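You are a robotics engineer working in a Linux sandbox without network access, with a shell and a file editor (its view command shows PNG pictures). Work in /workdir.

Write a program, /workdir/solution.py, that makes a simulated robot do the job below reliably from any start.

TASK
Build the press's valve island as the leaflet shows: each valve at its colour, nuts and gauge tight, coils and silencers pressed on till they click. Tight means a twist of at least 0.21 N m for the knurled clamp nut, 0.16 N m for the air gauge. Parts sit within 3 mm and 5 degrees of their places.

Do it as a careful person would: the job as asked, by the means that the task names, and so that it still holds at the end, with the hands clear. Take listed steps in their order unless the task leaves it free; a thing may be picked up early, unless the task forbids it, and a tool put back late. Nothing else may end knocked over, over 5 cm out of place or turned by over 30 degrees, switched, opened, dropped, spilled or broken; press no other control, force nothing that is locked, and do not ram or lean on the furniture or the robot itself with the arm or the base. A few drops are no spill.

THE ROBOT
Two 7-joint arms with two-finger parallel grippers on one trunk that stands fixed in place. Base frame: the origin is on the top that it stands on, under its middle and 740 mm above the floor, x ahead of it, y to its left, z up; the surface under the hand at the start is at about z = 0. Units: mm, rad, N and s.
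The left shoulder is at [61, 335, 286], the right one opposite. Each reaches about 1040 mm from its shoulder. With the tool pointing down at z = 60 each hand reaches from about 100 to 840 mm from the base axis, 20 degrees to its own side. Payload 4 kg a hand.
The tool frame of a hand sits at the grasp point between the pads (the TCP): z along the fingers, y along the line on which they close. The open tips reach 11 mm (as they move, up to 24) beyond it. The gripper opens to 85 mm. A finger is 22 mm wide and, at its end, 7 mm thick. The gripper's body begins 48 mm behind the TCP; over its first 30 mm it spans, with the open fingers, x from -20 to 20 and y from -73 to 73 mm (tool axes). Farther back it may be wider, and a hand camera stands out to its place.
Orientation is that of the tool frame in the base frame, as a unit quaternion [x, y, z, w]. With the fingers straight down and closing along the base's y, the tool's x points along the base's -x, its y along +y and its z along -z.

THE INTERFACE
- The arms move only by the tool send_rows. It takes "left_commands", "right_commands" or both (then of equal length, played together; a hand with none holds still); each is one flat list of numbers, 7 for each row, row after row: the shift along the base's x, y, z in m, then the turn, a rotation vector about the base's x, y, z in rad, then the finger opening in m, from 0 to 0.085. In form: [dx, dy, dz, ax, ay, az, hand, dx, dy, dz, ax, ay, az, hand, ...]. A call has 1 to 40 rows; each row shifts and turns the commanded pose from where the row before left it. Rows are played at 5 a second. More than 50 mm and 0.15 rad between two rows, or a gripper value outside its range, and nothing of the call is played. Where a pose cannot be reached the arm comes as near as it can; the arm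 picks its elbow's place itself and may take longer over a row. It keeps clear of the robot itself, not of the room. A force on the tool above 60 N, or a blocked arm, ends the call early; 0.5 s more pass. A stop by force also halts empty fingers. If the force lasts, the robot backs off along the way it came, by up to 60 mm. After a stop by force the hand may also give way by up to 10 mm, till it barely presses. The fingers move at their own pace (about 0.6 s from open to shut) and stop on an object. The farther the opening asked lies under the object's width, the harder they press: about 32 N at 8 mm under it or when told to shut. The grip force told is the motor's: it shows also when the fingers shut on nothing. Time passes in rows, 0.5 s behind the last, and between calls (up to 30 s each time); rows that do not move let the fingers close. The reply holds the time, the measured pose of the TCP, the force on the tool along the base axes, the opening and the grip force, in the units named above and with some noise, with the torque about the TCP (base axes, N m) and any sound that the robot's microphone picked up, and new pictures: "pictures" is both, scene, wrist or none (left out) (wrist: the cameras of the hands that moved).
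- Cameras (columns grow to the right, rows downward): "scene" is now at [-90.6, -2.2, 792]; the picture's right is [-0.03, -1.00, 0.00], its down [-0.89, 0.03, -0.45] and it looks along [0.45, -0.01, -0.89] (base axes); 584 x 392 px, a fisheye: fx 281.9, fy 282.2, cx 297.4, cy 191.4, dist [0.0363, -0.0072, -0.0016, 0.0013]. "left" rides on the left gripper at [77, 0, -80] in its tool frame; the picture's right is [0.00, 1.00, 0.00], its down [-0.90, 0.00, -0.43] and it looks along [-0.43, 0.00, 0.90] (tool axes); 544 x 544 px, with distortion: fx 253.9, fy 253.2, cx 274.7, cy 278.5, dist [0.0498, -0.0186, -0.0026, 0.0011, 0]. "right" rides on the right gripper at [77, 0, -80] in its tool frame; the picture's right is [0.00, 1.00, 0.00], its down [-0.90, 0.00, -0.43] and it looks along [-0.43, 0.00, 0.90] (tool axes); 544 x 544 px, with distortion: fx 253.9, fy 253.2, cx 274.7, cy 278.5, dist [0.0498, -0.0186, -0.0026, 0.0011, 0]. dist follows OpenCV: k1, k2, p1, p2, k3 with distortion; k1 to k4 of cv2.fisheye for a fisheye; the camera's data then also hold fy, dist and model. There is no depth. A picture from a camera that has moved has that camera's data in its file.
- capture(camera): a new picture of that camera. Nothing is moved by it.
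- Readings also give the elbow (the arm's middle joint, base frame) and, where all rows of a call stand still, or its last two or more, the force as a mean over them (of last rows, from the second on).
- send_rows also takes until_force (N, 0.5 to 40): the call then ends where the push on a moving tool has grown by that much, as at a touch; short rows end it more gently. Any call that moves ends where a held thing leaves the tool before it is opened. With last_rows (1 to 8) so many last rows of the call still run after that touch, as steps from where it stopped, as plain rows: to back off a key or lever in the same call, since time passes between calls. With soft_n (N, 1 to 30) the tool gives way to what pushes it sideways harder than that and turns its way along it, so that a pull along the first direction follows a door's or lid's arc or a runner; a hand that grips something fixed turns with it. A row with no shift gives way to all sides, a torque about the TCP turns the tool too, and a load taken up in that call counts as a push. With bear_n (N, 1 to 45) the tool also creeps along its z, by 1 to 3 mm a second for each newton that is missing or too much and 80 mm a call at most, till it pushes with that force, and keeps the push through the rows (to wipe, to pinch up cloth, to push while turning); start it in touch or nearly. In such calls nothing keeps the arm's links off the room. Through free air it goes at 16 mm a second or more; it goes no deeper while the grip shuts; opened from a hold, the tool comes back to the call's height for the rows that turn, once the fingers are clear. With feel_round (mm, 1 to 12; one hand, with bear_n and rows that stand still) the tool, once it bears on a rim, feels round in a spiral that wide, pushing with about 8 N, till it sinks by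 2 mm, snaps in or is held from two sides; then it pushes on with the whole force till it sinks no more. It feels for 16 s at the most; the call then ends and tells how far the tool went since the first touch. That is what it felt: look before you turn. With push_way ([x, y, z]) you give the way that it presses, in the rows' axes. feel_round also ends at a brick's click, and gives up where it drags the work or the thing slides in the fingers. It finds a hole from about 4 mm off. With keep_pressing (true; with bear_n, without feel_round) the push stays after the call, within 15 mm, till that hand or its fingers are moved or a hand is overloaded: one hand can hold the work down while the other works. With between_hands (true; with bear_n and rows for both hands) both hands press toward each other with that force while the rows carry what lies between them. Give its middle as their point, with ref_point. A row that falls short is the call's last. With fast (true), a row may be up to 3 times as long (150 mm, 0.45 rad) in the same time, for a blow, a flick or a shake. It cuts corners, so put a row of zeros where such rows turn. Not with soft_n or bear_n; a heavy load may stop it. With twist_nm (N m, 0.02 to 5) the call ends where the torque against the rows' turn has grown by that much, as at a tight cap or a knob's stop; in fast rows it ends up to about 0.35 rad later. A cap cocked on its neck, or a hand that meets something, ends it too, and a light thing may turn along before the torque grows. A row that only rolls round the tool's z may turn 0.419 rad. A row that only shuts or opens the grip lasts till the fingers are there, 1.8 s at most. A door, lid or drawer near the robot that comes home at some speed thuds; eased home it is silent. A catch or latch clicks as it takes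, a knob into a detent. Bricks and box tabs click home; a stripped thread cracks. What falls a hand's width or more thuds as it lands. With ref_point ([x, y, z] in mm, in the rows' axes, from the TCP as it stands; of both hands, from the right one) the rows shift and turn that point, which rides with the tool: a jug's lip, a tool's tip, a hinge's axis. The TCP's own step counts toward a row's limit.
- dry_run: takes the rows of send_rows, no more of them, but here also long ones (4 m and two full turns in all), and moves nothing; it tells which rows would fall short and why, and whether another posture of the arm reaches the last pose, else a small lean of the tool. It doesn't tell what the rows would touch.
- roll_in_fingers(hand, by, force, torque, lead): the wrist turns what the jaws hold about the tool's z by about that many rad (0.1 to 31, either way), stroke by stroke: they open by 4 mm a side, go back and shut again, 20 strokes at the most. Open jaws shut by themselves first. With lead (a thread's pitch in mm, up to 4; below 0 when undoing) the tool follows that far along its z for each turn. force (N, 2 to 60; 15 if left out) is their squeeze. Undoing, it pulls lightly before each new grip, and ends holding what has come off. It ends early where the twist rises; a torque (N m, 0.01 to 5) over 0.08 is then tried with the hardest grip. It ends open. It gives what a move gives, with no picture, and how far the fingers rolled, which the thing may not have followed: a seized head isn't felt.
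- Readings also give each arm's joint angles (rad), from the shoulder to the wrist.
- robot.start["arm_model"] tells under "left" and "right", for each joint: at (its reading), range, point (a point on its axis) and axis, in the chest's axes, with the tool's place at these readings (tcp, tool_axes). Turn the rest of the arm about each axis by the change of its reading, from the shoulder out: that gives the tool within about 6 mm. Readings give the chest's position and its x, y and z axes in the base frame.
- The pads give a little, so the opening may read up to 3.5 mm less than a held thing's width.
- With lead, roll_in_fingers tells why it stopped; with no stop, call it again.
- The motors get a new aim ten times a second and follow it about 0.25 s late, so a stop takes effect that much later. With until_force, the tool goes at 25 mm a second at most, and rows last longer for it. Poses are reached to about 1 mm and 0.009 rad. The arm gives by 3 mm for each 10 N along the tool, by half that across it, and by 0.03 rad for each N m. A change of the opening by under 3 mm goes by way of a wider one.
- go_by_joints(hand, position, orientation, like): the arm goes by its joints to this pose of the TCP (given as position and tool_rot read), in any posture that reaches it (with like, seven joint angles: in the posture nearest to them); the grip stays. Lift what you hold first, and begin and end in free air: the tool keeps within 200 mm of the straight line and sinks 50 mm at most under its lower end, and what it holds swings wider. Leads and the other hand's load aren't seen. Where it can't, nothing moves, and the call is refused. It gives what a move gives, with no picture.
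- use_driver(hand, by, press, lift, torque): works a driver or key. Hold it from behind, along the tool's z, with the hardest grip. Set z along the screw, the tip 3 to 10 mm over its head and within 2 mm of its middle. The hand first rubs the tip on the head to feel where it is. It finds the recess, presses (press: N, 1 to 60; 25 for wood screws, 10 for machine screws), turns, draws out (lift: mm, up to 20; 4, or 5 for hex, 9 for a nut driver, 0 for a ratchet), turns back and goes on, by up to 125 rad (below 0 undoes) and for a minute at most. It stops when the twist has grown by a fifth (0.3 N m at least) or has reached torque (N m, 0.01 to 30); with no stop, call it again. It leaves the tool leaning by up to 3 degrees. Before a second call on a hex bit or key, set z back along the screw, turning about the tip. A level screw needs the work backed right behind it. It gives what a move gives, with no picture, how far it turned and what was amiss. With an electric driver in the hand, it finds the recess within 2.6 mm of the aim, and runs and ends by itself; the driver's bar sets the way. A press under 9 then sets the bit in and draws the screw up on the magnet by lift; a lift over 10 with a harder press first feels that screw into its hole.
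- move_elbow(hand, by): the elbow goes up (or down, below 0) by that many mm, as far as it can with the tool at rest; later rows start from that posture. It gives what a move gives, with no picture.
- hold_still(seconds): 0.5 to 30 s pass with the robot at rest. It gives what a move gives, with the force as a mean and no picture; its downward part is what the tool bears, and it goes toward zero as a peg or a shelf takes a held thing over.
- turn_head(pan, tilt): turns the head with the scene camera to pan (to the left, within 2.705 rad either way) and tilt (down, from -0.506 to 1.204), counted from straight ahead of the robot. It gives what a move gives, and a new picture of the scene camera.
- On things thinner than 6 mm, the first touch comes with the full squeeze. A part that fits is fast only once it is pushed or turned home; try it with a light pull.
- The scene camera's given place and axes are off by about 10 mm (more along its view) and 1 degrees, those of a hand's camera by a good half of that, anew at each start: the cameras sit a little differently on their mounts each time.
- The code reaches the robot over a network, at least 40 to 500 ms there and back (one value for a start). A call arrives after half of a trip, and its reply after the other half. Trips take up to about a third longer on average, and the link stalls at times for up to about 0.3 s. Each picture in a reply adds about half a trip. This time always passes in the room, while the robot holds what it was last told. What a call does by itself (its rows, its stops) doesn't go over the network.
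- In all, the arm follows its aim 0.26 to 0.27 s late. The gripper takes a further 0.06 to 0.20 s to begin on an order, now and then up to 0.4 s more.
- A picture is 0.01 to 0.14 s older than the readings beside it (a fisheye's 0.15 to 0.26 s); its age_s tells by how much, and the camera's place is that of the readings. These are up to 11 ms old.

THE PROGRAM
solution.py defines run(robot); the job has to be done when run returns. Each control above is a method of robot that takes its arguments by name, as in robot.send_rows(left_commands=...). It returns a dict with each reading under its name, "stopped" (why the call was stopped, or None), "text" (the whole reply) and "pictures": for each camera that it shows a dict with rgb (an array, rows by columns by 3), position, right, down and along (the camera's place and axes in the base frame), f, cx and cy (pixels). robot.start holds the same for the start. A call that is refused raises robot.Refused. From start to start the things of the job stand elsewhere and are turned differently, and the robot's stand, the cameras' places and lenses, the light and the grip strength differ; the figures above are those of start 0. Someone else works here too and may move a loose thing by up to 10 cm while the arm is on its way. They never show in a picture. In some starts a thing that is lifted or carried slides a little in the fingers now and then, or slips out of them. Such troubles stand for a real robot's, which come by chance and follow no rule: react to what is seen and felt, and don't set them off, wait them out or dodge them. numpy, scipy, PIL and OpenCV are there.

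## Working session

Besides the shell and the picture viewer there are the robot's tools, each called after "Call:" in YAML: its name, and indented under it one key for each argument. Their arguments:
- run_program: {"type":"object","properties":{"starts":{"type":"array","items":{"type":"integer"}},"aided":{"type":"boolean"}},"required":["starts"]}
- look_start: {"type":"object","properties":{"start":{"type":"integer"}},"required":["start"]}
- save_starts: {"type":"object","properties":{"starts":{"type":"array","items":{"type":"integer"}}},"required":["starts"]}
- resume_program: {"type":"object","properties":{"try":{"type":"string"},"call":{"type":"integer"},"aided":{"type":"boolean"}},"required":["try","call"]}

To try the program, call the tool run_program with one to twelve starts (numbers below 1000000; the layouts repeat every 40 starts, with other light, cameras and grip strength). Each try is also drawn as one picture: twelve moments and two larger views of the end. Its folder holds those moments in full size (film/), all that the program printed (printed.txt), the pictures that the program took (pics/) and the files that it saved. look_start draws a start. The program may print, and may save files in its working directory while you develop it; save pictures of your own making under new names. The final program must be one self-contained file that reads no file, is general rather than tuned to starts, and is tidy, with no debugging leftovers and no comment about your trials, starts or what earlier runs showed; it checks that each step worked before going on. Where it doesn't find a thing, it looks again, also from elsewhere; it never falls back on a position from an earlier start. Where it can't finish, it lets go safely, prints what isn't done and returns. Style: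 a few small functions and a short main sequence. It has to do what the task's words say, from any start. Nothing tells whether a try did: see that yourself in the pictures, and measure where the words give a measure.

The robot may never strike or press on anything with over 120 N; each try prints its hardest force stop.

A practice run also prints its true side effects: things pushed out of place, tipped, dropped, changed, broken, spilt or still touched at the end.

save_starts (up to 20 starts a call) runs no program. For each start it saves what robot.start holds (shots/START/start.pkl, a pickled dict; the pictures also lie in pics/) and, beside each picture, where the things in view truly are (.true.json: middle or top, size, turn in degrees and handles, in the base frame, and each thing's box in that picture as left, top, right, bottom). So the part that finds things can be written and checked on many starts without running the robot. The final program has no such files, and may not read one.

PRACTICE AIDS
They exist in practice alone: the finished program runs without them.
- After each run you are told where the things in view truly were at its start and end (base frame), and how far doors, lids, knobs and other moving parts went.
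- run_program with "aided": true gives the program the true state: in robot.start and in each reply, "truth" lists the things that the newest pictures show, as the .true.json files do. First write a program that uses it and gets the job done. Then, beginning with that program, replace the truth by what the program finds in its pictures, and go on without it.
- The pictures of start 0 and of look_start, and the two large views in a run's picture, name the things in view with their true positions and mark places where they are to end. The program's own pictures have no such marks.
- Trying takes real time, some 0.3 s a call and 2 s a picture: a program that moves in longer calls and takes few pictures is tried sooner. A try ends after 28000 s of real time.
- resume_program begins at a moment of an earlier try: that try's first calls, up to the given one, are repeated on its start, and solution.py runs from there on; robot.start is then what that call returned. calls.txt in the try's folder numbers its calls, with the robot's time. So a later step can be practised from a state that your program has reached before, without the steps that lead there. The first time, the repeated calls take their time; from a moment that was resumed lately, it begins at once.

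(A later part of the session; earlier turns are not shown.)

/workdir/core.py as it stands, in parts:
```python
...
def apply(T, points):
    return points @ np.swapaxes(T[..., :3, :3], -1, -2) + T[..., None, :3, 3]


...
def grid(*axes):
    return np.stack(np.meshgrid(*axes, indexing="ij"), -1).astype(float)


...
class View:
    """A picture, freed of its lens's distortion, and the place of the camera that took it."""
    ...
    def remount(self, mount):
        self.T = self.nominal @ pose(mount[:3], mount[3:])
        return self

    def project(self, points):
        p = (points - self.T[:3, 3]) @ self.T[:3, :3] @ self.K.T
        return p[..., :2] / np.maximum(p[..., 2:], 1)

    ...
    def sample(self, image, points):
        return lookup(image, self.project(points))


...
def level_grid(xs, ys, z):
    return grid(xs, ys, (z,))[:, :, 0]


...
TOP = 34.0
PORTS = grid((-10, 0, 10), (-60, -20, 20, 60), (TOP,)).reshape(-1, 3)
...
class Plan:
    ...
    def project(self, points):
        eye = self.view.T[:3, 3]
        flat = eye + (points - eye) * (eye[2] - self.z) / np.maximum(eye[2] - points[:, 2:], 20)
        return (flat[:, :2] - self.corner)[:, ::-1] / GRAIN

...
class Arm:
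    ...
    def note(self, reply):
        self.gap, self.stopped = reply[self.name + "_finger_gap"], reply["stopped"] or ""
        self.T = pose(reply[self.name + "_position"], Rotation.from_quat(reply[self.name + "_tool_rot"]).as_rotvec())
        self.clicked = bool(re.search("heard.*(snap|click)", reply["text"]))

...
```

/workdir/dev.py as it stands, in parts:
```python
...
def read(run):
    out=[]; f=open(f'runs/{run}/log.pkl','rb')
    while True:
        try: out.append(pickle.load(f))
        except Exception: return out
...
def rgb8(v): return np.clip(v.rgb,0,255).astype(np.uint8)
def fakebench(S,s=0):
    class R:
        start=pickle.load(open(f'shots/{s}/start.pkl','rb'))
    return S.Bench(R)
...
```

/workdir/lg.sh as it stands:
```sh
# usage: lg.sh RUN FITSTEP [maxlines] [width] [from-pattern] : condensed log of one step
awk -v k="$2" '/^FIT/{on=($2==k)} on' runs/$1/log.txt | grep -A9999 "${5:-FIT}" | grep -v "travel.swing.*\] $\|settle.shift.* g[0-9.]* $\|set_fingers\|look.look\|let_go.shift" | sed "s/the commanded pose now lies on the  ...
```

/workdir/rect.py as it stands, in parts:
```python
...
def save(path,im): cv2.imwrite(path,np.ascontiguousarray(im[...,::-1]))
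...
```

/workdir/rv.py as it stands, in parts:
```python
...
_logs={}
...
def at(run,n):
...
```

Call:
run_program:
  starts: [1,2,9,11,17,7]
  aided: true

```text
start 1: the program ran to its end; ended at 892 s after 285 calls; force stops 0; side effects: none; picture: runs/017_start1/film.png
truly, at the start (base frame, mm): throttle plate middle [390.0, -23.0, 6.0], turned -60.0 degrees; blue valve middle [287.0, 355.0, 24.0], turned 155.0 degrees; throttle plate middle [443.0, 138.0, 6.0], turned -111.0 degrees; red valve middle [415.0, 277.0, 24.0], turned -87.0 degrees; throttle plate middle [115.0, 148.0, 6.0], turned -65.0 degrees; green valve middle [287.0, 494.0, 24.0], turned 54.0 degrees; throttle plate middle [388.0, 461.0, 6.0], turned 146.0 degrees; yellow valve middle [379.0, 391.0, 24.0], turned -102.0 degrees; black clamp bar middle [577.0, 354.0, 5.0], turned 29.0 degrees; black coil middle [380.0, -84.0, 16.0], turned 158.0 degrees; black coil middle [230.0, -214.0, 16.0], turned -138.0 degrees; black coil middle [403.0, -202.0, 16.0], turned 33.0 degrees; black coil middle [204.0, -393.0, 16.0], turned 77.0 degrees; knurled clamp nut middle [491.0, -153.0, 7.0], turned 71.0 degrees; white silencer middle [468.0, -12.0, 24.0], turned 31.0 degrees; knurled clamp nut middle [460.0, -237.0, 7.0], turned -108.0 degrees
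truly, at the end (base frame, mm): throttle plate middle [274.0, 70.0, 40.0], turned -90.0 degrees; throttle plate middle [275.0, 110.0, 40.0], turned -90.0 degrees; red valve middle [275.0, 70.0, 70.0], turned -90.0 degrees; black clamp bar middle [434.0, 146.0, 9.0], turned -30.0 degrees; black coil middle [204.0, -393.0, 16.0], turned 77.0 degrees
Stopped: the clamp bar: there is none within reach. Not fitted: clamp bar, clamp nut, clamp nut, clamp nut, coil, coil, coil, coil, silencer, silencer
9 fitted ['2:#96 no hand can get there', '9:#262 it slipped out of the fingers', '9:#274 no hand can get there', '9:#283 there is none within reach', '9:#283 there is none within reach', '9:#283 there is none within reach', '9:#283 there is none within reach', '9:#283 there is none within reach', '9:#283 there is none within reach', '9:#283 there is none within reach', '9:#283 there is none within reach', '9:#283 there is none within reach']
sim 892 s, real 1238 s, cpu 145 s, calls 285

start 2: the program ran to its end; ended at 2236 s after 646 calls; force stops 0; side effects: none; picture: runs/017_start2/film.png
truly, at the start (base frame, mm): throttle plate middle [480.0, 518.0, 6.0], turned -75.0 degrees; blue valve middle [345.0, 360.0, 24.0], turned -173.0 degrees; throttle plate middle [457.0, 40.0, 6.0], turned 77.0 degrees; red valve middle [432.0, 147.0, 24.0], turned 163.0 degrees; throttle plate middle [546.0, 195.0, 6.0], turned -55.0 degrees; green valve middle [368.0, 439.0, 24.0], turned -96.0 degrees; throttle plate middle [193.0, 400.0, 6.0], turned -81.0 degrees; yellow valve middle [397.0, 230.0, 24.0], turned 156.0 degrees; black clamp bar middle [295.0, 506.0, 5.0], turned 86.0 degrees; black coil middle [142.0, -208.0, 16.0], turned 39.0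 degrees; black coil middle [208.0, -297.0, 16.0], turned 111.0 degrees; black coil middle [203.0, -375.0, 16.0], turned 94.0 degrees; black coil middle [258.0, -462.0, 16.0], turned 8.0 degrees; knurled clamp nut middle [475.0, -84.0, 7.0], turned -35.0 degrees; white silencer middle [355.0, -176.0, 8.0], turned 106.0 degrees; knurled clamp nut middle [566.0, -326.0, 7.0], turned -161.0 degrees
truly, at the end (base frame, mm): throttle plate middle [275.0, 20.0, 40.0], turned -90.0 degrees; throttle plate middle [275.0, -60.0, 40.0], turned -90.0 degrees; green valve middle [276.0, -21.0, 70.0], turned -90.0 degrees; throttle plate middle [275.0, -20.0, 40.0], turned -90.0 degrees; yellow valve middle [274.0, -60.0, 70.0], turned -90.0 degrees; black clamp bar middle [261.0, -1.0, 79.0], turned -90.0 degrees; black coil middle [290.0, -21.0, 90.0], turned -11.0 degrees; black coil middle [288.0, -60.0, 90.0], turned -60.0 degrees; white silencer middle [250.0, -158.0, 60.0], turned -134.0 degrees; knurled clamp nut middle [261.0, -100.0, 91.0], turned -26.0 degrees; white silencer middle [300.0, -158.0, 60.0], turned -30.0 degrees
The valve island is built.
18 fitted ['3:#112 it slipped out of the fingers', '3:#130 no hand can get there', '4:#164 it slipped out of the fingers', '11:#323 it does not sit right', '15:#423 it slipped out of the fingers', '15:#441 the hand met something', '15:#462 no hand can get there', '15:#483 the hand met something', '15:#502 no hand can get there', '15:#504 the robot refused: it found no way there', '15:#505 the robot refused: it found no way there', '15:#526 the hand met something']
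sim 2236 s, real 3267 s, cpu 284 s, calls 644

start 9: the program ran to its end; ended at 2048 s after 567 calls; force stops 0; side effects: none; picture: runs/017_start9/film.png
truly, at the start (base frame, mm): throttle plate middle [98.0, -169.0, 6.0], turned 13.0 degrees; blue valve middle [259.0, 157.0, 24.0], turned 35.0 degrees; throttle plate middle [350.0, -93.0, 6.0], turned -88.0 degrees; red valve middle [261.0, 51.0, 24.0], turned -134.0 degrees; throttle plate middle [78.0, 152.0, 6.0], turned 69.0 degrees; green valve middle [136.0, 279.0, 24.0], turned 166.0 degrees; throttle plate middle [61.0, 70.0, 6.0], turned -91.0 degrees; yellow valve middle [353.0, 147.0, 24.0], turned -81.0 degrees; black clamp bar middle [465.0, 210.0, 5.0], turned 113.0 degrees; black coil middle [188.0, -440.0, 16.0], turned -5.0 degrees; black coil middle [96.0, -587.0, 16.0], turned -175.0 degrees; black coil middle [328.0, -675.0, 16.0], turned 150.0 degrees; knurled clamp nut middle [384.0, -362.0, 7.0], turned 8.0 degrees; white silencer middle [272.0, -447.0, 8.0], turned -54.0 degrees; knurled clamp nut middle [368.0, -481.0, 7.0], turned 27.0 degrees; white silencer middle [272.0, -499.0, 24.0], turned 135.0 degrees
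truly, at the end (base frame, mm): blue valve middle [224.0, -139.0, 70.0], turned -90.0 degrees; throttle plate middle [226.0, -141.0, 40.0], turned -90.0 degrees; red valve middle [226.0, -179.0, 70.0], turned -90.0 degrees; green valve middle [226.0, -220.0, 70.0], turned -90.0 degrees; yellow valve middle [225.0, -260.0, 70.0], turned -90.0 degrees; black clamp bar middle [211.0, -200.0, 79.0], turned 90.0 degrees; knurled clamp nut middle [211.0, -100.0, 91.0], turned -161.0 degrees; white silencer middle [200.0, -358.0, 60.0], turned -58.0 degrees; knurled clamp nut middle [211.0, -300.0, 91.0], turned 29.0 degrees; white silencer middle [250.0, -358.0, 60.0], turned 150.0 degrees; air gauge middle [225.0, -45.0, 54.0], turned 66.0 degrees
The valve island is built.
18 fitted ['4:#152 no hand can get there', '4:#168 it has been moved', '7:#239 the robot refused: it found no way there', '7:#239 the robot refused: it found no way there', '7:#239 the robot refused: it found no way there', '7:#244 the robot refused: it found no way there', '7:#255 no hand can get there', '11:#373 it does not sit right', '17:#528 no hand can get there']
sim 2048 s, real 2804 s, cpu 231 s, calls 563

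start 11: the program ran to its end; ended at 1934 s after 562 calls; force stops 0; side effects: none; picture: runs/017_start11/film.png
truly, at the start (base frame, mm): throttle plate middle [190.0, 301.0, 6.0], turned 22.0 degrees; blue valve middle [515.0, 431.0, 24.0], turned 17.0 degrees; throttle plate middle [427.0, 358.0, 6.0], turned -79.0 degrees; red valve middle [289.0, 341.0, 24.0], turned -122.0 degrees; throttle plate middle [367.0, 180.0, 6.0], turned -65.0 degrees; green valve middle [297.0, 536.0, 24.0], turned 91.0 degrees; throttle plate middle [265.0, 410.0, 6.0], turned 173.0 degrees; yellow valve middle [498.0, 270.0, 24.0], turned -110.0 degrees; black clamp bar middle [466.0, 120.0, 5.0], turned 109.0 degrees; black coil middle [281.0, -195.0, 16.0], turned -93.0 degrees; black coil middle [131.0, -271.0, 16.0], turned 154.0 degrees; black coil middle [276.0, -246.0, 16.0], turned -125.0 degrees; black coil middle [159.0, -336.0, 16.0], turned -7.0 degrees; knurled clamp nut middle [485.0, -135.0, 7.0], turned 34.0 degrees; white silencer middle [366.0, -170.0, 24.0], turned -83.0 degrees; knurled clamp nut middle [473.0, -311.0, 7.0], turned -83.0 degrees
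truly, at the end (base frame, mm): green valve middle [275.0, 30.0, 70.0], turned -90.0 degrees; throttle plate middle [275.0, -10.0, 40.0], turned 90.0 degrees; yellow valve middle [275.0, -10.0, 70.0], turned -89.0 degrees; black clamp bar middle [261.0, 49.0, 79.0], turned 90.0 degrees; black coil middle [289.0, -10.0, 90.0], turned 81.0 degrees; knurled clamp nut middle [261.0, -50.0, 91.0], turned 124.0 degrees; white silencer middle [300.0, -108.0, 60.0], turned -67.0 degrees; knurled clamp nut middle [261.0, 150.0, 91.0], turned -67.0 degrees; white silencer middle [250.0, -108.0, 60.0], turned -120.0 degrees
The valve island is built.
18 fitted ['0:#80 it does not sit right', '2:#121 it slipped out of the fingers', '2:#132 no hand can get there', '3:#169 no hand can get there', '4:#209 no hand can get there', '5:#246 it slipped out of the fingers', '10:#359 it slipped out of the fingers']
sim 1934 s, real 2707 s, cpu 236 s, calls 562

start 17: the program ran to its end; ended at 1870 s after 523 calls; force stops 0; side effects: none; picture: runs/017_start17/film.png
truly, at the start (base frame, mm): throttle plate middle [539.0, 502.0, 6.0], turned 45.0 degrees; blue valve middle [378.0, 444.0, 24.0], turned -27.0 degrees; throttle plate middle [383.0, 127.0, 6.0], turned 3.0 degrees; red valve middle [424.0, 239.0, 24.0], turned 178.0 degrees; throttle plate middle [142.0, 47.0, 6.0], turned -50.0 degrees; green valve middle [502.0, 373.0, 24.0], turned 100.0 degrees; throttle plate middle [169.0, 352.0, 6.0], turned -147.0 degrees; yellow valve middle [417.0, 322.0, 24.0], turned -149.0 degrees; black clamp bar middle [304.0, 411.0, 5.0], turned -85.0 degrees; black coil middle [376.0, -160.0, 16.0], turned 76.0 degrees; black coil middle [113.0, -260.0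, 16.0], turned 65.0 degrees; black coil middle [77.0, -161.0, 16.0], turned 101.0 degrees; black coil middle [319.0, -418.0, 16.0], turned -121.0 degrees; knurled clamp nut middle [544.0, -183.0, 7.0], turned 46.0 degrees; white silencer middle [400.0, -210.0, 8.0], turned 86.0 degrees; knurled clamp nut middle [483.0, -206.0, 7.0], turned 151.0 degrees
truly, at the end (base frame, mm): red valve middle [275.0, 70.0, 70.0], turned -91.0 degrees; green valve middle [275.0, 30.0, 70.0], turned -90.0 degrees; throttle plate middle [276.0, -10.0, 40.0], turned -89.0 degrees; yellow valve middle [276.0, -10.0, 70.0], turned -89.0 degrees; black clamp bar middle [261.0, 51.0, 79.0], turned -90.0 degrees; black coil middle [290.0, -10.0, 90.0], turned -54.0 degrees; knurled clamp nut middle [261.0, -50.0, 91.0], turned 60.0 degrees; white silencer middle [250.0, -108.0, 60.0], turned 105.0 degrees; white silencer middle [300.0, -108.0, 60.0], turned -136.0 degrees
The valve island is built.
18 fitted ['0:#76 it does not sit right', '4:#158 no hand can get there', '15:#404 the robot refused: it found no way there', '17:#474 no hand can get there', '17:#494 the robot refused: it found no way there']
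sim 1870 s, real 2625 s, cpu 226 s, calls 521

start 7: the program ran to its end; ended at 135 s after 37 calls; force stops 0; side effects: none; picture: runs/017_start7/film.png
truly, at the start (base frame, mm): throttle plate middle [180.0, 253.0, 6.0], turned -110.0 degrees; blue valve middle [411.0, 373.0, 24.0], turned -91.0 degrees; throttle plate middle [425.0, 521.0, 6.0], turned 52.0 degrees; red valve middle [474.0, 169.0, 24.0], turned -24.0 degrees; throttle plate middle [288.0, 295.0, 6.0], turned 8.0 degrees; green valve middle [281.0, 380.0, 24.0], turned 51.0 degrees; throttle plate middle [587.0, 339.0, 6.0], turned -62.0 degrees; yellow valve middle [368.0, 274.0, 24.0], turned -77.0 degrees; black clamp bar middle [442.0, 26.0, 5.0], turned 49.0 degrees; black coil middle [177.0, -232.0, 16.0], turned 61.0 degrees; black coil middle [276.0, -247.0, 16.0], turned 68.0 degrees; black coil middle [189.0, -352.0, 16.0], turned -171.0 degrees; knurled clamp nut middle [413.0, -213.0, 7.0], turned 45.0 degrees; white silencer middle [381.0, -145.0, 24.0], turned 44.0 degrees; knurled clamp nut middle [608.0, -322.0, 7.0], turned 157.0 degrees; white silencer middle [525.0, -267.0, 24.0], turned 168.0 degrees
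truly, at the end (base frame, mm): throttle plate middle [180.0, 253.0, 6.0], turned -110.0 degrees; blue valve middle [411.0, 373.0, 24.0], turned -91.0 degrees; throttle plate middle [425.0, 521.0, 6.0], turned 52.0 degrees; black clamp bar middle [442.0, 26.0, 5.0], turned 49.0 degrees; black coil middle [177.0, -232.0, 16.0], turned 61.0 degrees; black coil middle [276.0, -247.0, 16.0], turned 68.0 degrees; black coil middle [139.0, -386.0, 16.0], turned 84.0 degrees; black coil middle [189.0, -352.0, 16.0], turned -171.0 degrees; knurled clamp nut middle [413.0, -213.0, 7.0], turned 45.0 degrees; white silencer middle [381.0, -145.0, 24.0], turned 44.0 degrees; white silencer middle [525.0, -267.0, 24.0], turned 168.0 degrees
Stopped: the colour labels cannot be read. Not fitted: every part
0 fitted []
sim 134 s, real 131 s, cpu 10 s, calls 37
```

View /workdir/runs/017_start17/film.png

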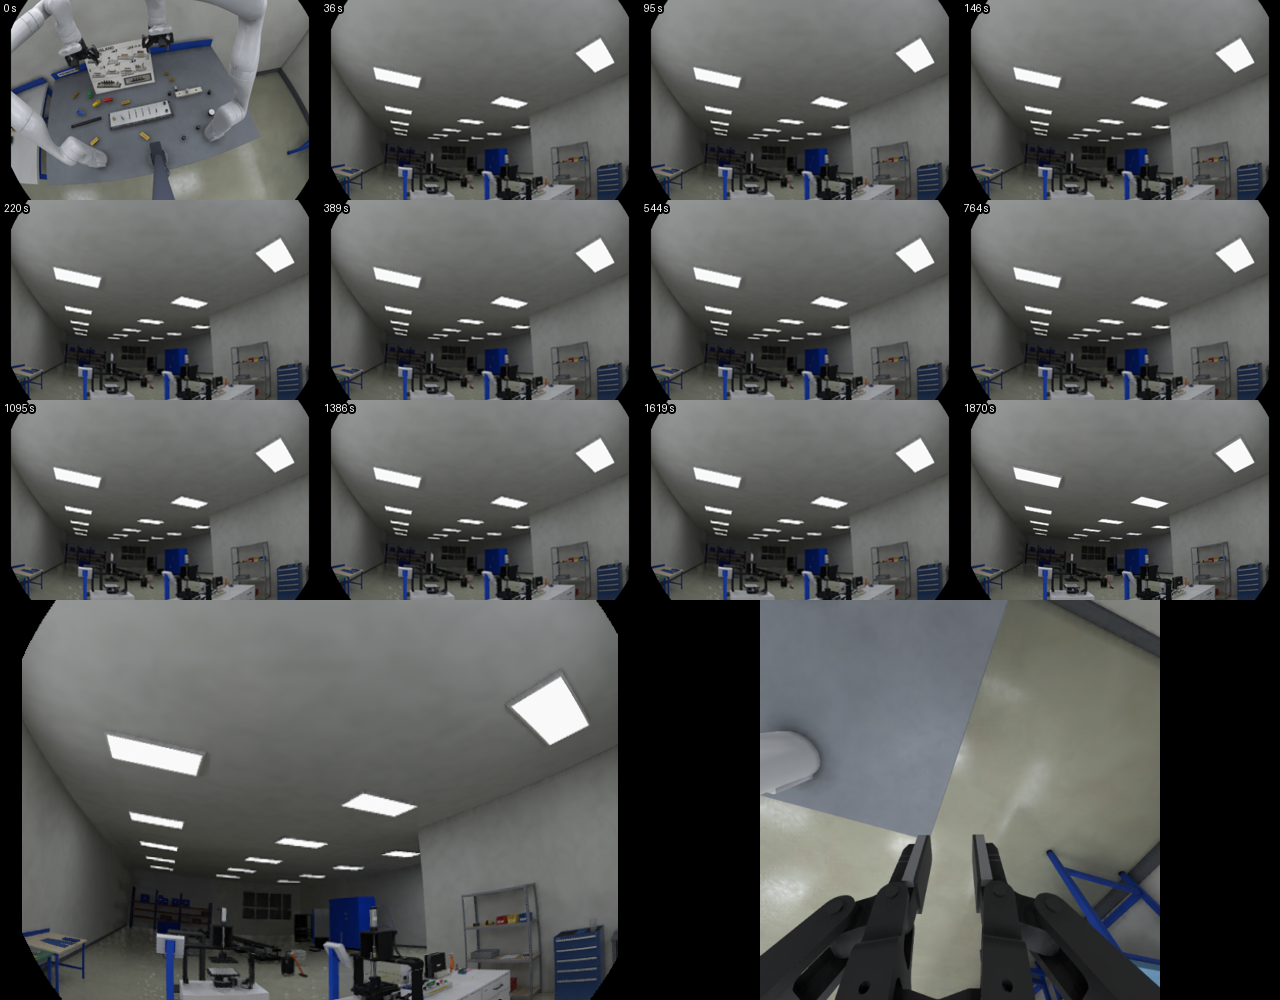

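```bash
cd /workdir; tail -22 runs/017_start7/log.txt | cut -c1-170; echo; sh lg.sh 017_start1 9 40 200
```

```text
   #17 68s r travel.swing n0  (175.3 -650.1 340.1 y20 t-0) F[0, -1, 1] g85.1 q[-1.2, 0.1, 0.1, 1.7, -0.0, 1.4, 1.6] 
   #18 72s l travel.swing n0  (422.9 386.7 297.0 y-77 t-0) F[1, 0, 0] g85.0 q[-0.2, 0.2, -0.0, 1.7, 0.0, 1.3, 1.5] 
   #19 76s l travel.swing n0  (297.7 22.6 253.6 y-135 t-0) F[0, -1, 0] g85.0 q[0.9, 0.3, -0.0, 1.7, 0.0, 1.1, 1.4] 
   #20 77s l calibrate.look n2  (298.0 22.7 254.0 y-135 t-0) F[0, 0, 0] g85.0  PIC
   #21 90s l travel.swing n0  (189.5 -31.6 154.2 y75 t-0) F[0, 0, 1] g85.0 q[1.2, 0.4, 0.0, 1.9, -0.0, 0.8, -2.5] 
   #22 91s l calibrate.look n2  (189.6 -31.6 154.3 y75 t-0) F[1, 0, 0] g85.0  PIC
   #23 96s l travel.swing n0  (179.2 -80.0 154.0 y0 t-0) F[1, 0, -1] g85.0 q[1.3, 0.5, -0.0, 1.8, 0.0, 0.9, -1.3] 
   #24 97s l calibrate.look n2  (179.1 -79.9 153.9 y0 t-0) F[0, 0, 0] g85.0  PIC
   #25 103s l travel.swing n0  (134.7 -47.0 233.6 y-90 t-0) F[0, 0, 0] g85.0 q[1.3, 0.3, -0.1, 1.8, 0.0, 1.1, 0.2] 
   #26 104s l calibrate.look n2  (134.6 -47.0 233.5 y-90 t-0) F[0, 0, 0] g85.0  PIC
   #27 111s l travel.swing n0  (292.2 -60.2 153.9 y-180 t-0) F[1, 0, 1] g85.0 q[1.0, 0.5, -0.1, 1.7, 0.0, 0.9, 2.1] 
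   #28 112s l calibrate.look n2  (292.2 -60.2 153.9 y-180 t-0) F[0, 0, 1] g85.0  PIC
 cal left (275.1 -40.0 0.0 y-0 t0) [-4.41, 0.16, -14.039, -0.013, -0.006, 0.012]
   #29 114s l travel.swing n0  (207.5 -39.6 140.4 y-180 t-0) F[-1, -1, 0] g85.0 q[1.2, 0.4, -0.0, 1.9, 0.0, 0.8, 1.9] 
   #30 115s l look.look n2  (207.8 -39.7 140.0 y-180 t-0) F[1, 1, 0] g85.0  PIC
   #31 118s l travel.swing n0  (210.9 -28.3 139.9 y150 t-0) F[0, 0, 0] g85.0 q[1.1, 0.4, -0.1, 2.0, 0.0, 0.8, 2.4] 
   #32 119s l look.look n2  (210.9 -28.3 140.0 y150 t-0) F[0, 0, -1] g85.0  PIC
   #33 124s l travel.swing n0  (210.6 -51.2 139.7 y-150 t-0) F[0, 0, 1] g85.0 q[1.2, 0.4, -0.0, 1.9, 0.0, 0.8, 1.4] 
   #34 125s l look.look n2  (210.6 -51.2 139.8 y-150 t-0) F[0, 0, 0] g85.0  PIC
   #35 128s l travel.swing n0  (429.3 179.2 207.5 y-107 t-0) F[1, 0, 0] g85.0 q[0.4, 0.3, -0.0, 1.8, 0.0, 1.0, 1.5] 
   #36 131s l travel.swing n0  (403.1 483.1 275.0 y-63 t-0) F[0, 1, 0] g85.0 q[-0.4, 0.2, 0.0, 1.7, -0.0, 1.2, 1.5] 
   #37 134s l travel.swing n0  (175.7 650.3 340.2 y-20 t-0) F[0, 0, 0] g85.0 q[-1.1, 0.1, 0.1, 1.7, -0.0, 1.4, 1.6] 

FIT 9 clamp bar call 252 t 798
 plan clamp bar (577.3 354.1 0.1 y29 t0) q0.92 left w 18 (577.3 354.1 27.1 y29 t-0)
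 seen bar 577,353 t0 q0.81
 plan clamp bar (577.1 353.2 0.1 y29 t0) q0.81 left w 18 (577.1 353.2 27.1 y29 t-0)
 exam pick (576.6 353.2 0.1 y29 t0) q0.67 moved [-0.5, -0.0, 0.0]
   #262 821s l rise.shift n5  (576.7 354.1 152.4 y29 t-0) F[0, 0, 1] g8.5 ): the held thing left the tool
TROUBLE Slipped it slipped out of the fingers
 seen bar 569,365 t89 q0.95
 plan clamp bar (567.2 370.0 9.0 y30 t90) q0.95 left w 10 (569.6 365.7 30.1 y30 t-0)
 seen bar 569,366 t89 q0.76
 plan clamp bar (566.7 370.8 9.0 y30 t90) q0.76 left w 10 (569.2 366.4 30.1 y30 t-0)
 exam pick (566.1 370.3 9.0 y30 t90) q0.76 moved [-0.6, -0.5, 0.0]
   #274 856s l rise.shift n5  (566.4 366.5 153.8 y30 t-0) F[0, 1, -1] g10.1 
TROUBLE Failed no hand can get there
 held (564.6 371.2 132.4 y30 t90) q0.91 in hand [0.8, -0.1, 20.5]
   #279 873s l set_down.shift n14 until=3 (422.1 126.6 30.7 y-30 t-45) F[0, 1, -1] g10.1 
   #282 877s l rise.shift n4  (413.8 120.3 154.4 y-30 t-45) F[0, -1, 0] g19.9 
 seen 
TROUBLE Failed there is none within reach
TROUBLE Failed there is none within reach
TROUBLE Failed there is none within reach
TROUBLE Failed there is none within reach
TROUBLE Failed there is none within reach
TROUBLE Failed there is none within reach
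TROUBLE Failed there is none within reach
TROUBLE Failed there is none within reach
TROUBLE Failed there is none within reach
TROUBLE Failed there is none within reach
TROUBLE Failed there is none within reach
TROUBLE Failed there is none within reach
TROUBLE Failed there is none within reach
```

```bash
cd /workdir; grep -A12 "#278 " runs/017_start1/log.txt | cut -c1-170 | head -9; python3 - <<'E'
from rv import *
ims=[]
for n in (30,32,34):
    b,v=at('017_start7',n); labels=S.apply(b.manifold,S.grid((-44.5,),S.STATIONS,(18,20,22))[0])
    print(v.sample(v.colours,labels).mean(1)[:,:4].round(2).tolist(), v.sample(v.rgb,labels).mean(1).round().tolist(), v.sample(v.tone,labels).mean(1).round(2).tolist())
    im=cv2.resize(rgb8(v),None,fx=1.5,fy=1.5)
    for p in v.project(labels.reshape(-1,3)): cv2.circle(im,tuple(int(x*1.5) for x in p),1,(255,0,255))
    ims.append(im[:500])
b,v=at('017_start1',283); ims.append(cv2.resize(rgb8(v),(816,816))[150:650])
save('pics/m.png',mont(ims,2))
E
grep " cal " runs/017_start*/log.txt runs/016_start*/log.txt | cut -d/ -f2- | sed 's/log.txt//' | awk '{print $1,$3,$9,$10,$11}' | paste - - | head -20
```

```text
   #278 870s l settle.shift n23 until=5 (422.1 127.6 44.6 y-30 t-45) F[0, 0, -2] g10.1 
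   #279 873s l set_down.shift n14 until=3 (422.1 126.6 30.7 y-30 t-45) F[0, 1, -1] g10.1 
   #280 875s l open.set_fingers n3  (422.1 126.5 30.7 y-30 t-45) F[0, 0, 1] g19.9 
   #281 876s l let_go.shift n2  (415.8 117.7 42.0 y-30 t-45) F[0, 0, -1] g19.9 
   #282 877s l rise.shift n4  (413.8 120.3 154.4 y-30 t-45) F[0, -1, 0] g19.9 
   #283 878s l look.look n2  (414.0 120.5 153.7 y-30 t-45) F[0, 0, 0] g19.9  PIC
 seen 
TROUBLE Failed there is none within reach
TROUBLE Failed there is none within reach
[[-1.0, 0.4699999988079071, -1.0, -1.0], [-1.0, -1.0, 0.699999988079071, -1.0], [1.0, -1.0, -1.0, -1.0], [-1.0, -1.0, -1.0, -1.0]] [[141.0, 68.0, 65.0], [61.0, 127.0, 79.0], [202.0, 175.0, 62.0], [117.0, 121.0, 121.0]] [[0.8600000143051147, 0.4000000059604645, 0.3700000047683716], [0.3700000047683716, 0.7400000095367432, 0.44999998807907104], [1.2000000476837158, 0.9900000095367432, 0.3400000035762787], [0.6800000071525574, 0.6700000166893005, 0.6499999761581421]]
[[-1.0, 0.5799999833106995, -1.0, -1.0], [-1.0, -1.0, 0.7300000190734863, -1.0], [0.9599999785423279, -1.0, -1.0, -1.0], [-1.0, -1.0, -1.0, -1.0]] [[133.0, 62.0, 59.0], [54.0, 111.0, 69.0], [179.0, 156.0, 68.0], [111.0, 115.0, 116.0]] [[0.8799999952316284, 0.38999998569488525, 0.36000001430511475], [0.3499999940395355, 0.6800000071525574, 0.4099999964237213], [1.1200000047683716, 0.9300000071525574, 0.38999998569488525], [0.6899999976158142, 0.6800000071525574, 0.6700000166893005]]
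[[-1.0, 0.3199999928474426, -1.0, -1.0], [-1.0, -1.0, 0.5600000023841858, -1.0], [0.7799999713897705, -1.0, -1.0, -1.0], [-1.0, -1.0, -1.0, -1.0]] [[126.0, 68.0, 65.0], [55.0, 106.0, 70.0], [171.0, 152.0, 76.0], [104.0, 107.0, 108.0]] [[0.8299999833106995, 0.41999998688697815, 0.38999998569488525], [0.3700000047683716, 0.6700000166893005, 0.4300000071525574], [1.1399999856948853, 0.9599999785423279, 0.46000000834465027], [0.6800000071525574, 0.6700000166893005, 0.6499999761581421]]
017_start1/: right [-1.349, 0.771, 10.335,	017_start1/: left [-3.311, -1.336, -9.404,
017_start11/: right [-6.054, -0.095, -13.385,	017_start11/: left [-1.661, 2.599, -4.57,
017_start17/: right [6.481, -1.806, 7.184,	017_start17/: left [5.525, 0.782, 3.189,
017_start2/: right [-0.696, 2.029, 4.453,	017_start2/: left [7.205, -5.251, 4.628,
017_start7/: right [-3.473, -2.49, 8.28,	017_start7/: left [-4.41, 0.16, -14.039,
017_start9/: right [2.109, 0.735, 6.836,	017_start9/: left [0.632, 2.565, -3.303,
016_start0/: right [-8.399, -7.366, 0.237,	016_start0/: left [-3.198, 2.139, -5.342,
016_start1/: right [-1.188, 1.11, 10.391,	016_start1/: left [-3.084, -1.36, -9.279,
016_start11/: right [-6.265, -0.215, -13.981,	016_start11/: left [-1.068, 2.341, -4.77,
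016_start12/: right [4.152, -0.364, 13.254,	016_start12/: left [1.581, 3.191, 1.072,
016_start17/: right [6.504, -1.311, 7.136,	016_start17/: left [5.535, 2.008, 3.568,
016_start2/: right [-0.841, 1.964, 4.936,	016_start2/: left [7.382, -5.428, 4.547,
016_start22/: right [-4.312, 7.069, 1.601,	016_start22/: left [-2.505, -0.724, 7.989,
016_start3/: right [0.147, 1.077, -0.623,	016_start3/: left [-2.804, 0.194, -0.053,
016_start4/: right [-0.296, 7.296, 5.057,	016_start4/: left [2.635, 2.946, -5.367,
016_start6/: right [-5.768, 3.02, 7.985,	016_start6/: left [-7.492, -0.215, 7.614,
016_start8/: right [5.256, 0.092, 5.12,	016_start8/: left [1.284, 1.906, 4.712,
016_start9/: right [2.489, 0.761, 7.027,	016_start9/: left [1.094, 3.219, -3.027,
```

View /workdir/pics/m.png

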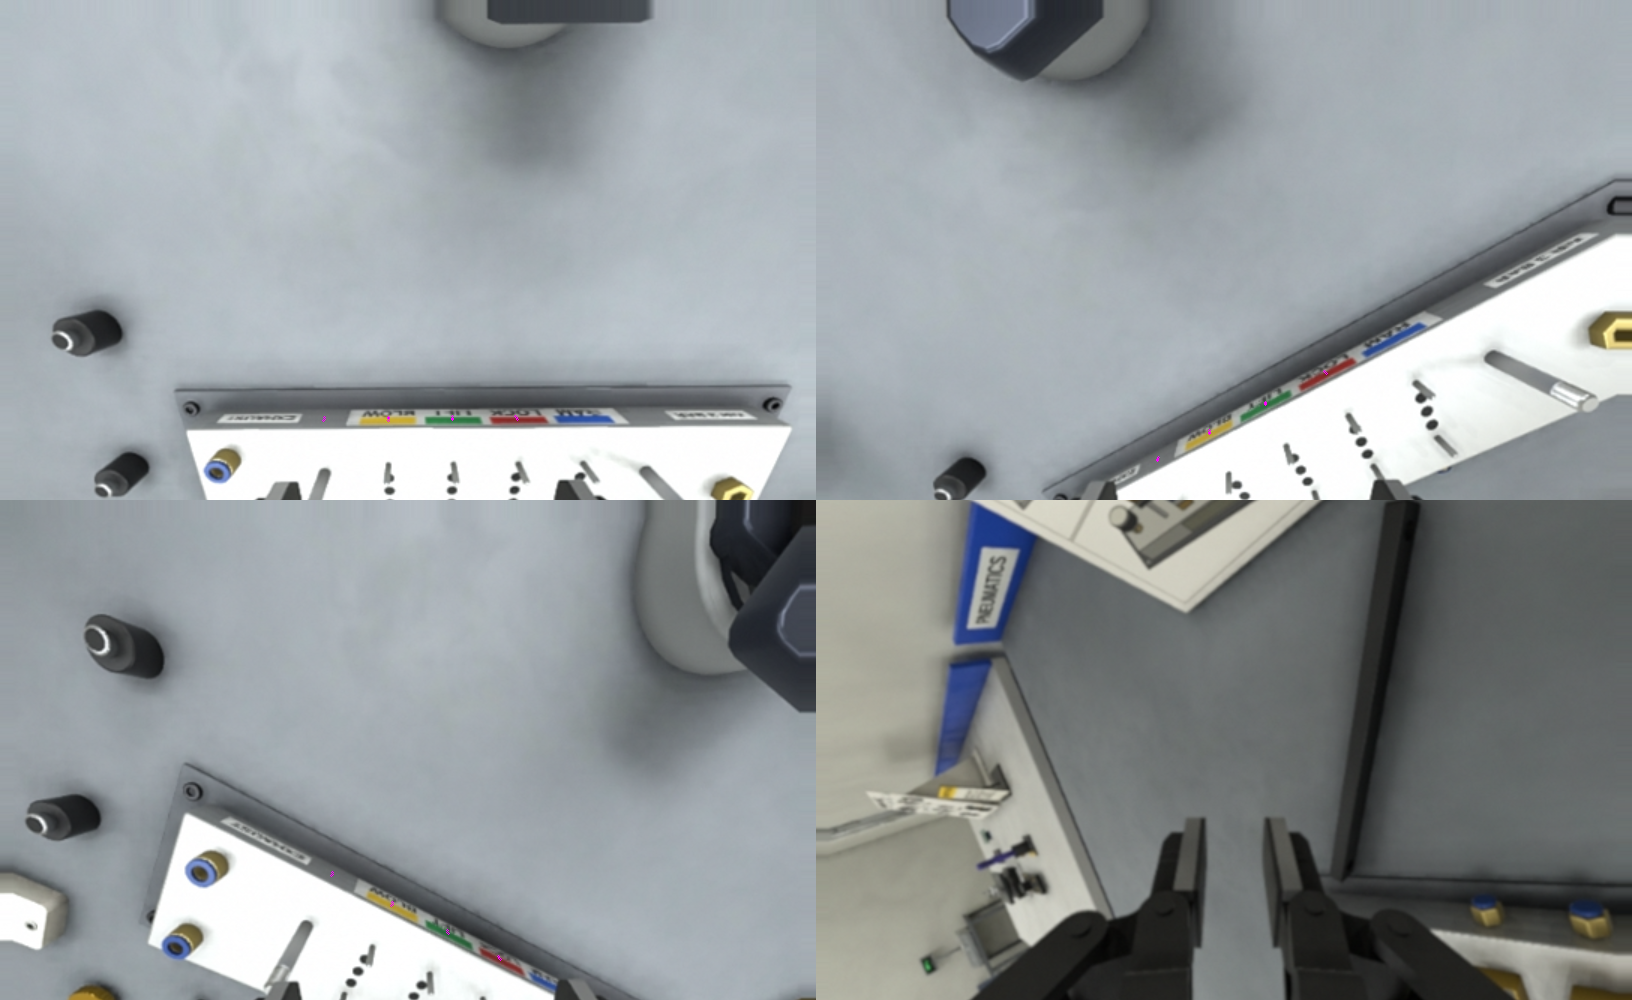

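```bash
cd /workdir; head -16 runs/017_start7/log.txt | cut -c1-130; python3 - <<'E'
from rv import *
ims=[]
for l in read('017_start7'):
    if l['call']!='fit' and 'calibrate' in l['stack'] and l['r'].get('pictures') and len(ims)<3:
        b,v=at('017_start7',l['n']); print(l['n'],b.manifold[:3,3]); reach=60
        pts=S.level_grid(np.arange(-20 - reach, 20 + reach, 0.5), np.arange(-200, 200, 0.5), 34)
        v.remount(np.zeros(6)); im=v.sample(v.rgb,S.apply(b.manifold,pts)).clip(0,255).astype(np.uint8)
        ims.append(cv2.resize(im,None,fx=1.5,fy=1.5))
save('pics/m.png',mont(ims,1))
E
```

```text
   #1 4s l find_manifold.swing n0  (176.0 649.8 339.4 y-19 t-0) F[0, 0, 0] g85.0 q[-1.2, 0.1, 0.1, 1.7, -0.0, 1.4, 1.6] 
   #2 8s r find_manifold.swing n0  (175.7 -650.0 340.2 y19 t-0) F[0, 0, 0] g85.1 q[-1.1, 0.1, 0.1, 1.7, -0.0, 1.4, 1.6] 
   #3 9s r get_ready.find_manifold n0 pan=0 tilt=1.15 (176.0 -649.9 340.2 y20 t-0) F[-1, 0, -1] g85.1  PIC
   #4 14s r get_ready n0 pan=2.6 tilt=-0.4 (176.0 -649.9 340.3 y20 t-0) F[0, 0, -1] g85.1  PIC
   #5 18s r travel.swing n0  (433.5 -385.7 299.3 y85 t-0) F[0, -1, 0] g85.1 q[-0.2, 0.2, -0.0, 1.7, 0.0, 1.3, 1.6] 
   #6 22s r travel.swing n0  (306.7 -2.6 253.7 y150 t-0) F[1, -1, -1] g85.1 q[0.9, 0.3, 0.0, 1.7, -0.0, 1.2, 1.7] 
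   #7 23s r calibrate.look n2  (306.9 -2.9 253.8 y150 t-0) F[0, 0, 0] g85.1  PIC
   #8 29s r travel.swing n0  (198.0 -13.8 153.7 y90 t-0) F[0, -1, 0] g85.1 q[1.2, 0.3, -0.0, 2.1, 0.0, 0.8, 0.4] 
   #9 30s r calibrate.look n2  (198.1 -13.7 153.8 y90 t-0) F[-1, 0, 0] g85.1  PIC
   #10 36s r travel.swing n0  (178.4 -39.5 153.8 y-0 t-0) F[0, 0, 1] g85.1 q[1.2, 0.2, -0.0, 2.2, 0.0, 0.7, -1.2] 
   #11 37s r calibrate.look n2  (178.4 -39.6 153.7 y-0 t-0) F[0, -1, 0] g85.1  PIC
   #12 43s r travel.swing n0  (141.7 -42.9 234.1 y-75 t-0) F[0, 0, 1] g85.1 q[1.3, 0.1, 0.0, 2.0, 0.0, 1.0, -2.6] 
   #13 44s r calibrate.look n2  (141.7 -43.1 233.9 y-75 t-0) F[0, 0, 0] g85.1  PIC
   #14 59s r travel.swing n0  (292.2 -20.2 153.8 y180 t-0) F[0, 0, -1] g85.1 q[0.9, 0.4, -0.1, 1.9, 0.0, 0.8, 2.2] 
   #15 60s r calibrate.look n2  (292.3 -20.2 153.9 y180 t-0) F[0, 0, 0] g85.1  PIC
 cal right (275.2 0.1 0.0 y0 t0) [-3.473, -2.49, 8.28, 0.001, -0.007, -0.004]
7 [279.  13.   0.]
9 [278.2   3.5   0. ]
11 [275.3   0.4   0. ]
```

View /workdir/pics/m.png

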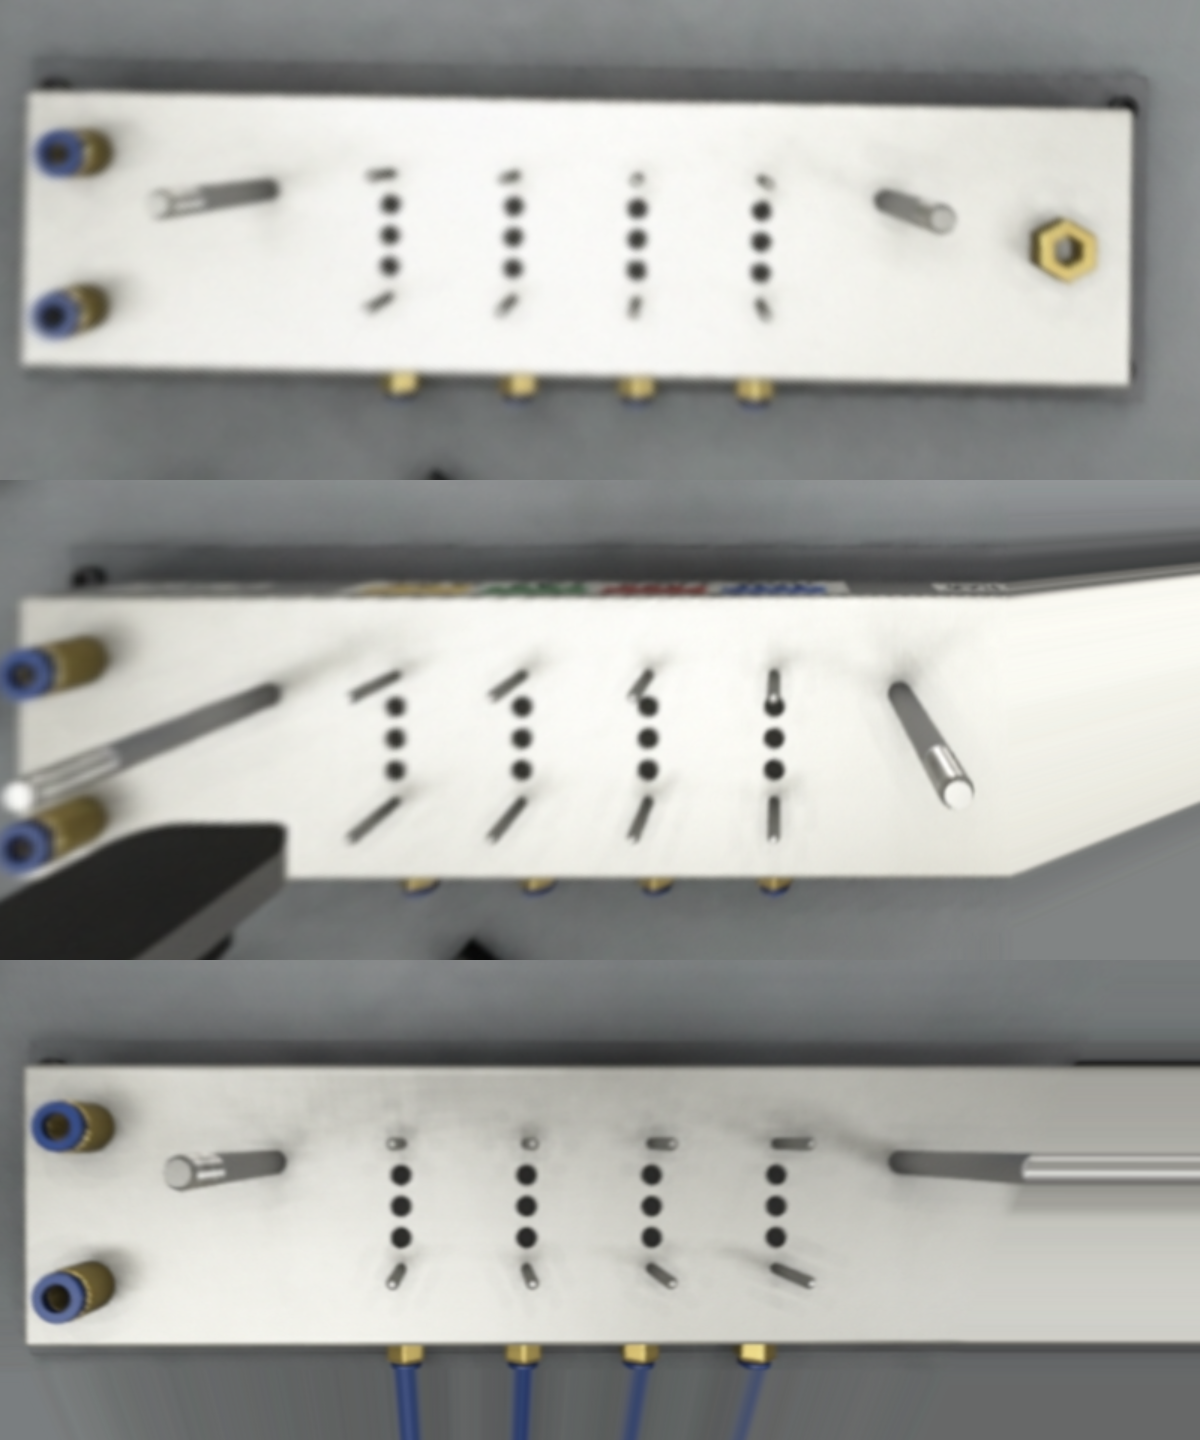

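```bash
cd /workdir; cat > t29.py <<'E'
"margin of the right port match over the one-station alias, first sightings"
from rv import *
import glob, rv
from core import *
for run in sorted(p.split('/')[1] for p in glob.glob('runs/01[567]*')):
    seen=set(); L=[l for l in read(run) if l['call']!='fit' and l['n']<40 and l['r'].get('pictures') and l['state']]
    truth=[l for l in L if 'calibrate' in l['stack']]
    if len(truth)<6: continue
    M=truth[5]['state']['manifold']; out=[]
    for l in truth:
        h=list(l['r']['pictures'])[0]
        if h in seen: continue
        seen.add(h); a=fakebench(S).arms[h=='right']; a.note(l['r']); v=View(l['r']['pictures'][h],a.T,a.gap); m=l['state']['manifold']; reach=60
        pts=level_grid(np.arange(-20-reach,20+reach,.5),np.arange(-70-reach,70+reach,.5),TOP); off=level_grid(np.arange(-20,20.1,.5),np.arange(-70,70.1,.5),TOP)
        im=v.sample(v.grey,apply(m,pts)); dy=(inv(m)@M)[1,3]
        for scales in ((1,),(.95,1,1.05)):
            r=np.max([cv2.matchTemplate(im,np.float32(np.clip(norm(off[:,:,None]-PORTS*(s,s,1),axis=-1).min(-1),2,4.5)),cv2.TM_CCOEFF_NORMED) for s in scales],axis=0)
            y=np.arange(r.shape[1])*.5-reach; c=r.max(0); near=abs(y-dy)<20
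            out.append('%.2f/%.2f'%(c[near].max(),c[~near].max()))
        out.append('dy%.0f |'%y[near][c[near].argmax()])
    print(run,*out); rv._logs.clear()
E
python3 t29.py
```

```text
015_start0 0.89/0.74 0.89/0.74 dy4 | 0.87/0.75 0.87/0.75 dy4 |
015_start11 0.68/0.65 0.85/0.72 dy2 | 0.85/0.73 0.85/0.73 dy-2 |
015_start12 0.74/0.69 0.93/0.80 dy-6 | 0.93/0.79 0.93/0.79 dy-4 |
015_start2 0.86/0.77 0.86/0.77 dy2 | 0.88/0.75 0.88/0.75 dy-5 |
015_start22 0.86/0.76 0.86/0.76 dy4 | 0.86/0.75 0.86/0.76 dy-1 |
015_start3 0.90/0.78 0.90/0.78 dy-1 | 0.90/0.77 0.90/0.77 dy2 |
015_start8 0.84/0.74 0.84/0.74 dy-14 | 0.90/0.76 0.90/0.76 dy-6 |
015_start9 0.84/0.74 0.84/0.74 dy13 | 0.88/0.76 0.88/0.76 dy-0 |
016_start0 0.89/0.75 0.89/0.75 dy4 | 0.86/0.75 0.86/0.75 dy4 |
016_start1 0.78/0.71 0.84/0.77 dy2 | 0.79/0.72 0.82/0.72 dy1 |
016_start11 0.68/0.65 0.84/0.71 dy2 | 0.84/0.74 0.84/0.74 dy-2 |
016_start12 0.74/0.69 0.93/0.80 dy-6 | 0.94/0.79 0.94/0.79 dy-4 |
016_start17 0.85/0.74 0.86/0.77 dy4 | 0.88/0.74 0.88/0.74 dy-2 |
016_start2 0.86/0.77 0.86/0.77 dy2 | 0.88/0.75 0.88/0.75 dy-4 |
016_start22 0.86/0.76 0.86/0.76 dy4 | 0.87/0.75 0.87/0.76 dy-1 |
016_start3 0.90/0.78 0.90/0.78 dy-2 | 0.90/0.77 0.90/0.77 dy2 |
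016_start4 0.90/0.75 0.90/0.75 dy10 | 0.86/0.75 0.86/0.75 dy-2 |
016_start6 0.85/0.75 0.85/0.75 dy18 | 0.83/0.73 0.83/0.74 dy6 |
016_start8 0.84/0.74 0.84/0.74 dy-15 | 0.91/0.75 0.91/0.75 dy-6 |
016_start9 0.84/0.74 0.84/0.74 dy13 | 0.88/0.76 0.88/0.76 dy-0 |
017_start1 0.78/0.70 0.85/0.76 dy-4 | 0.79/0.72 0.82/0.72 dy1 |
017_start11 0.69/0.66 0.84/0.71 dy2 | 0.85/0.73 0.85/0.73 dy-2 |
017_start17 0.84/0.74 0.86/0.77 dy4 | 0.89/0.74 0.89/0.74 dy-2 |
017_start2 0.86/0.77 0.86/0.77 dy2 | 0.88/0.75 0.88/0.75 dy-5 |
017_start7 0.80/0.71 0.86/0.78 dy-8 | 0.67/0.68 0.89/0.76 dy3 |
017_start9 0.84/0.74 0.84/0.74 dy13 | 0.88/0.76 0.88/0.76 dy-1 |
```

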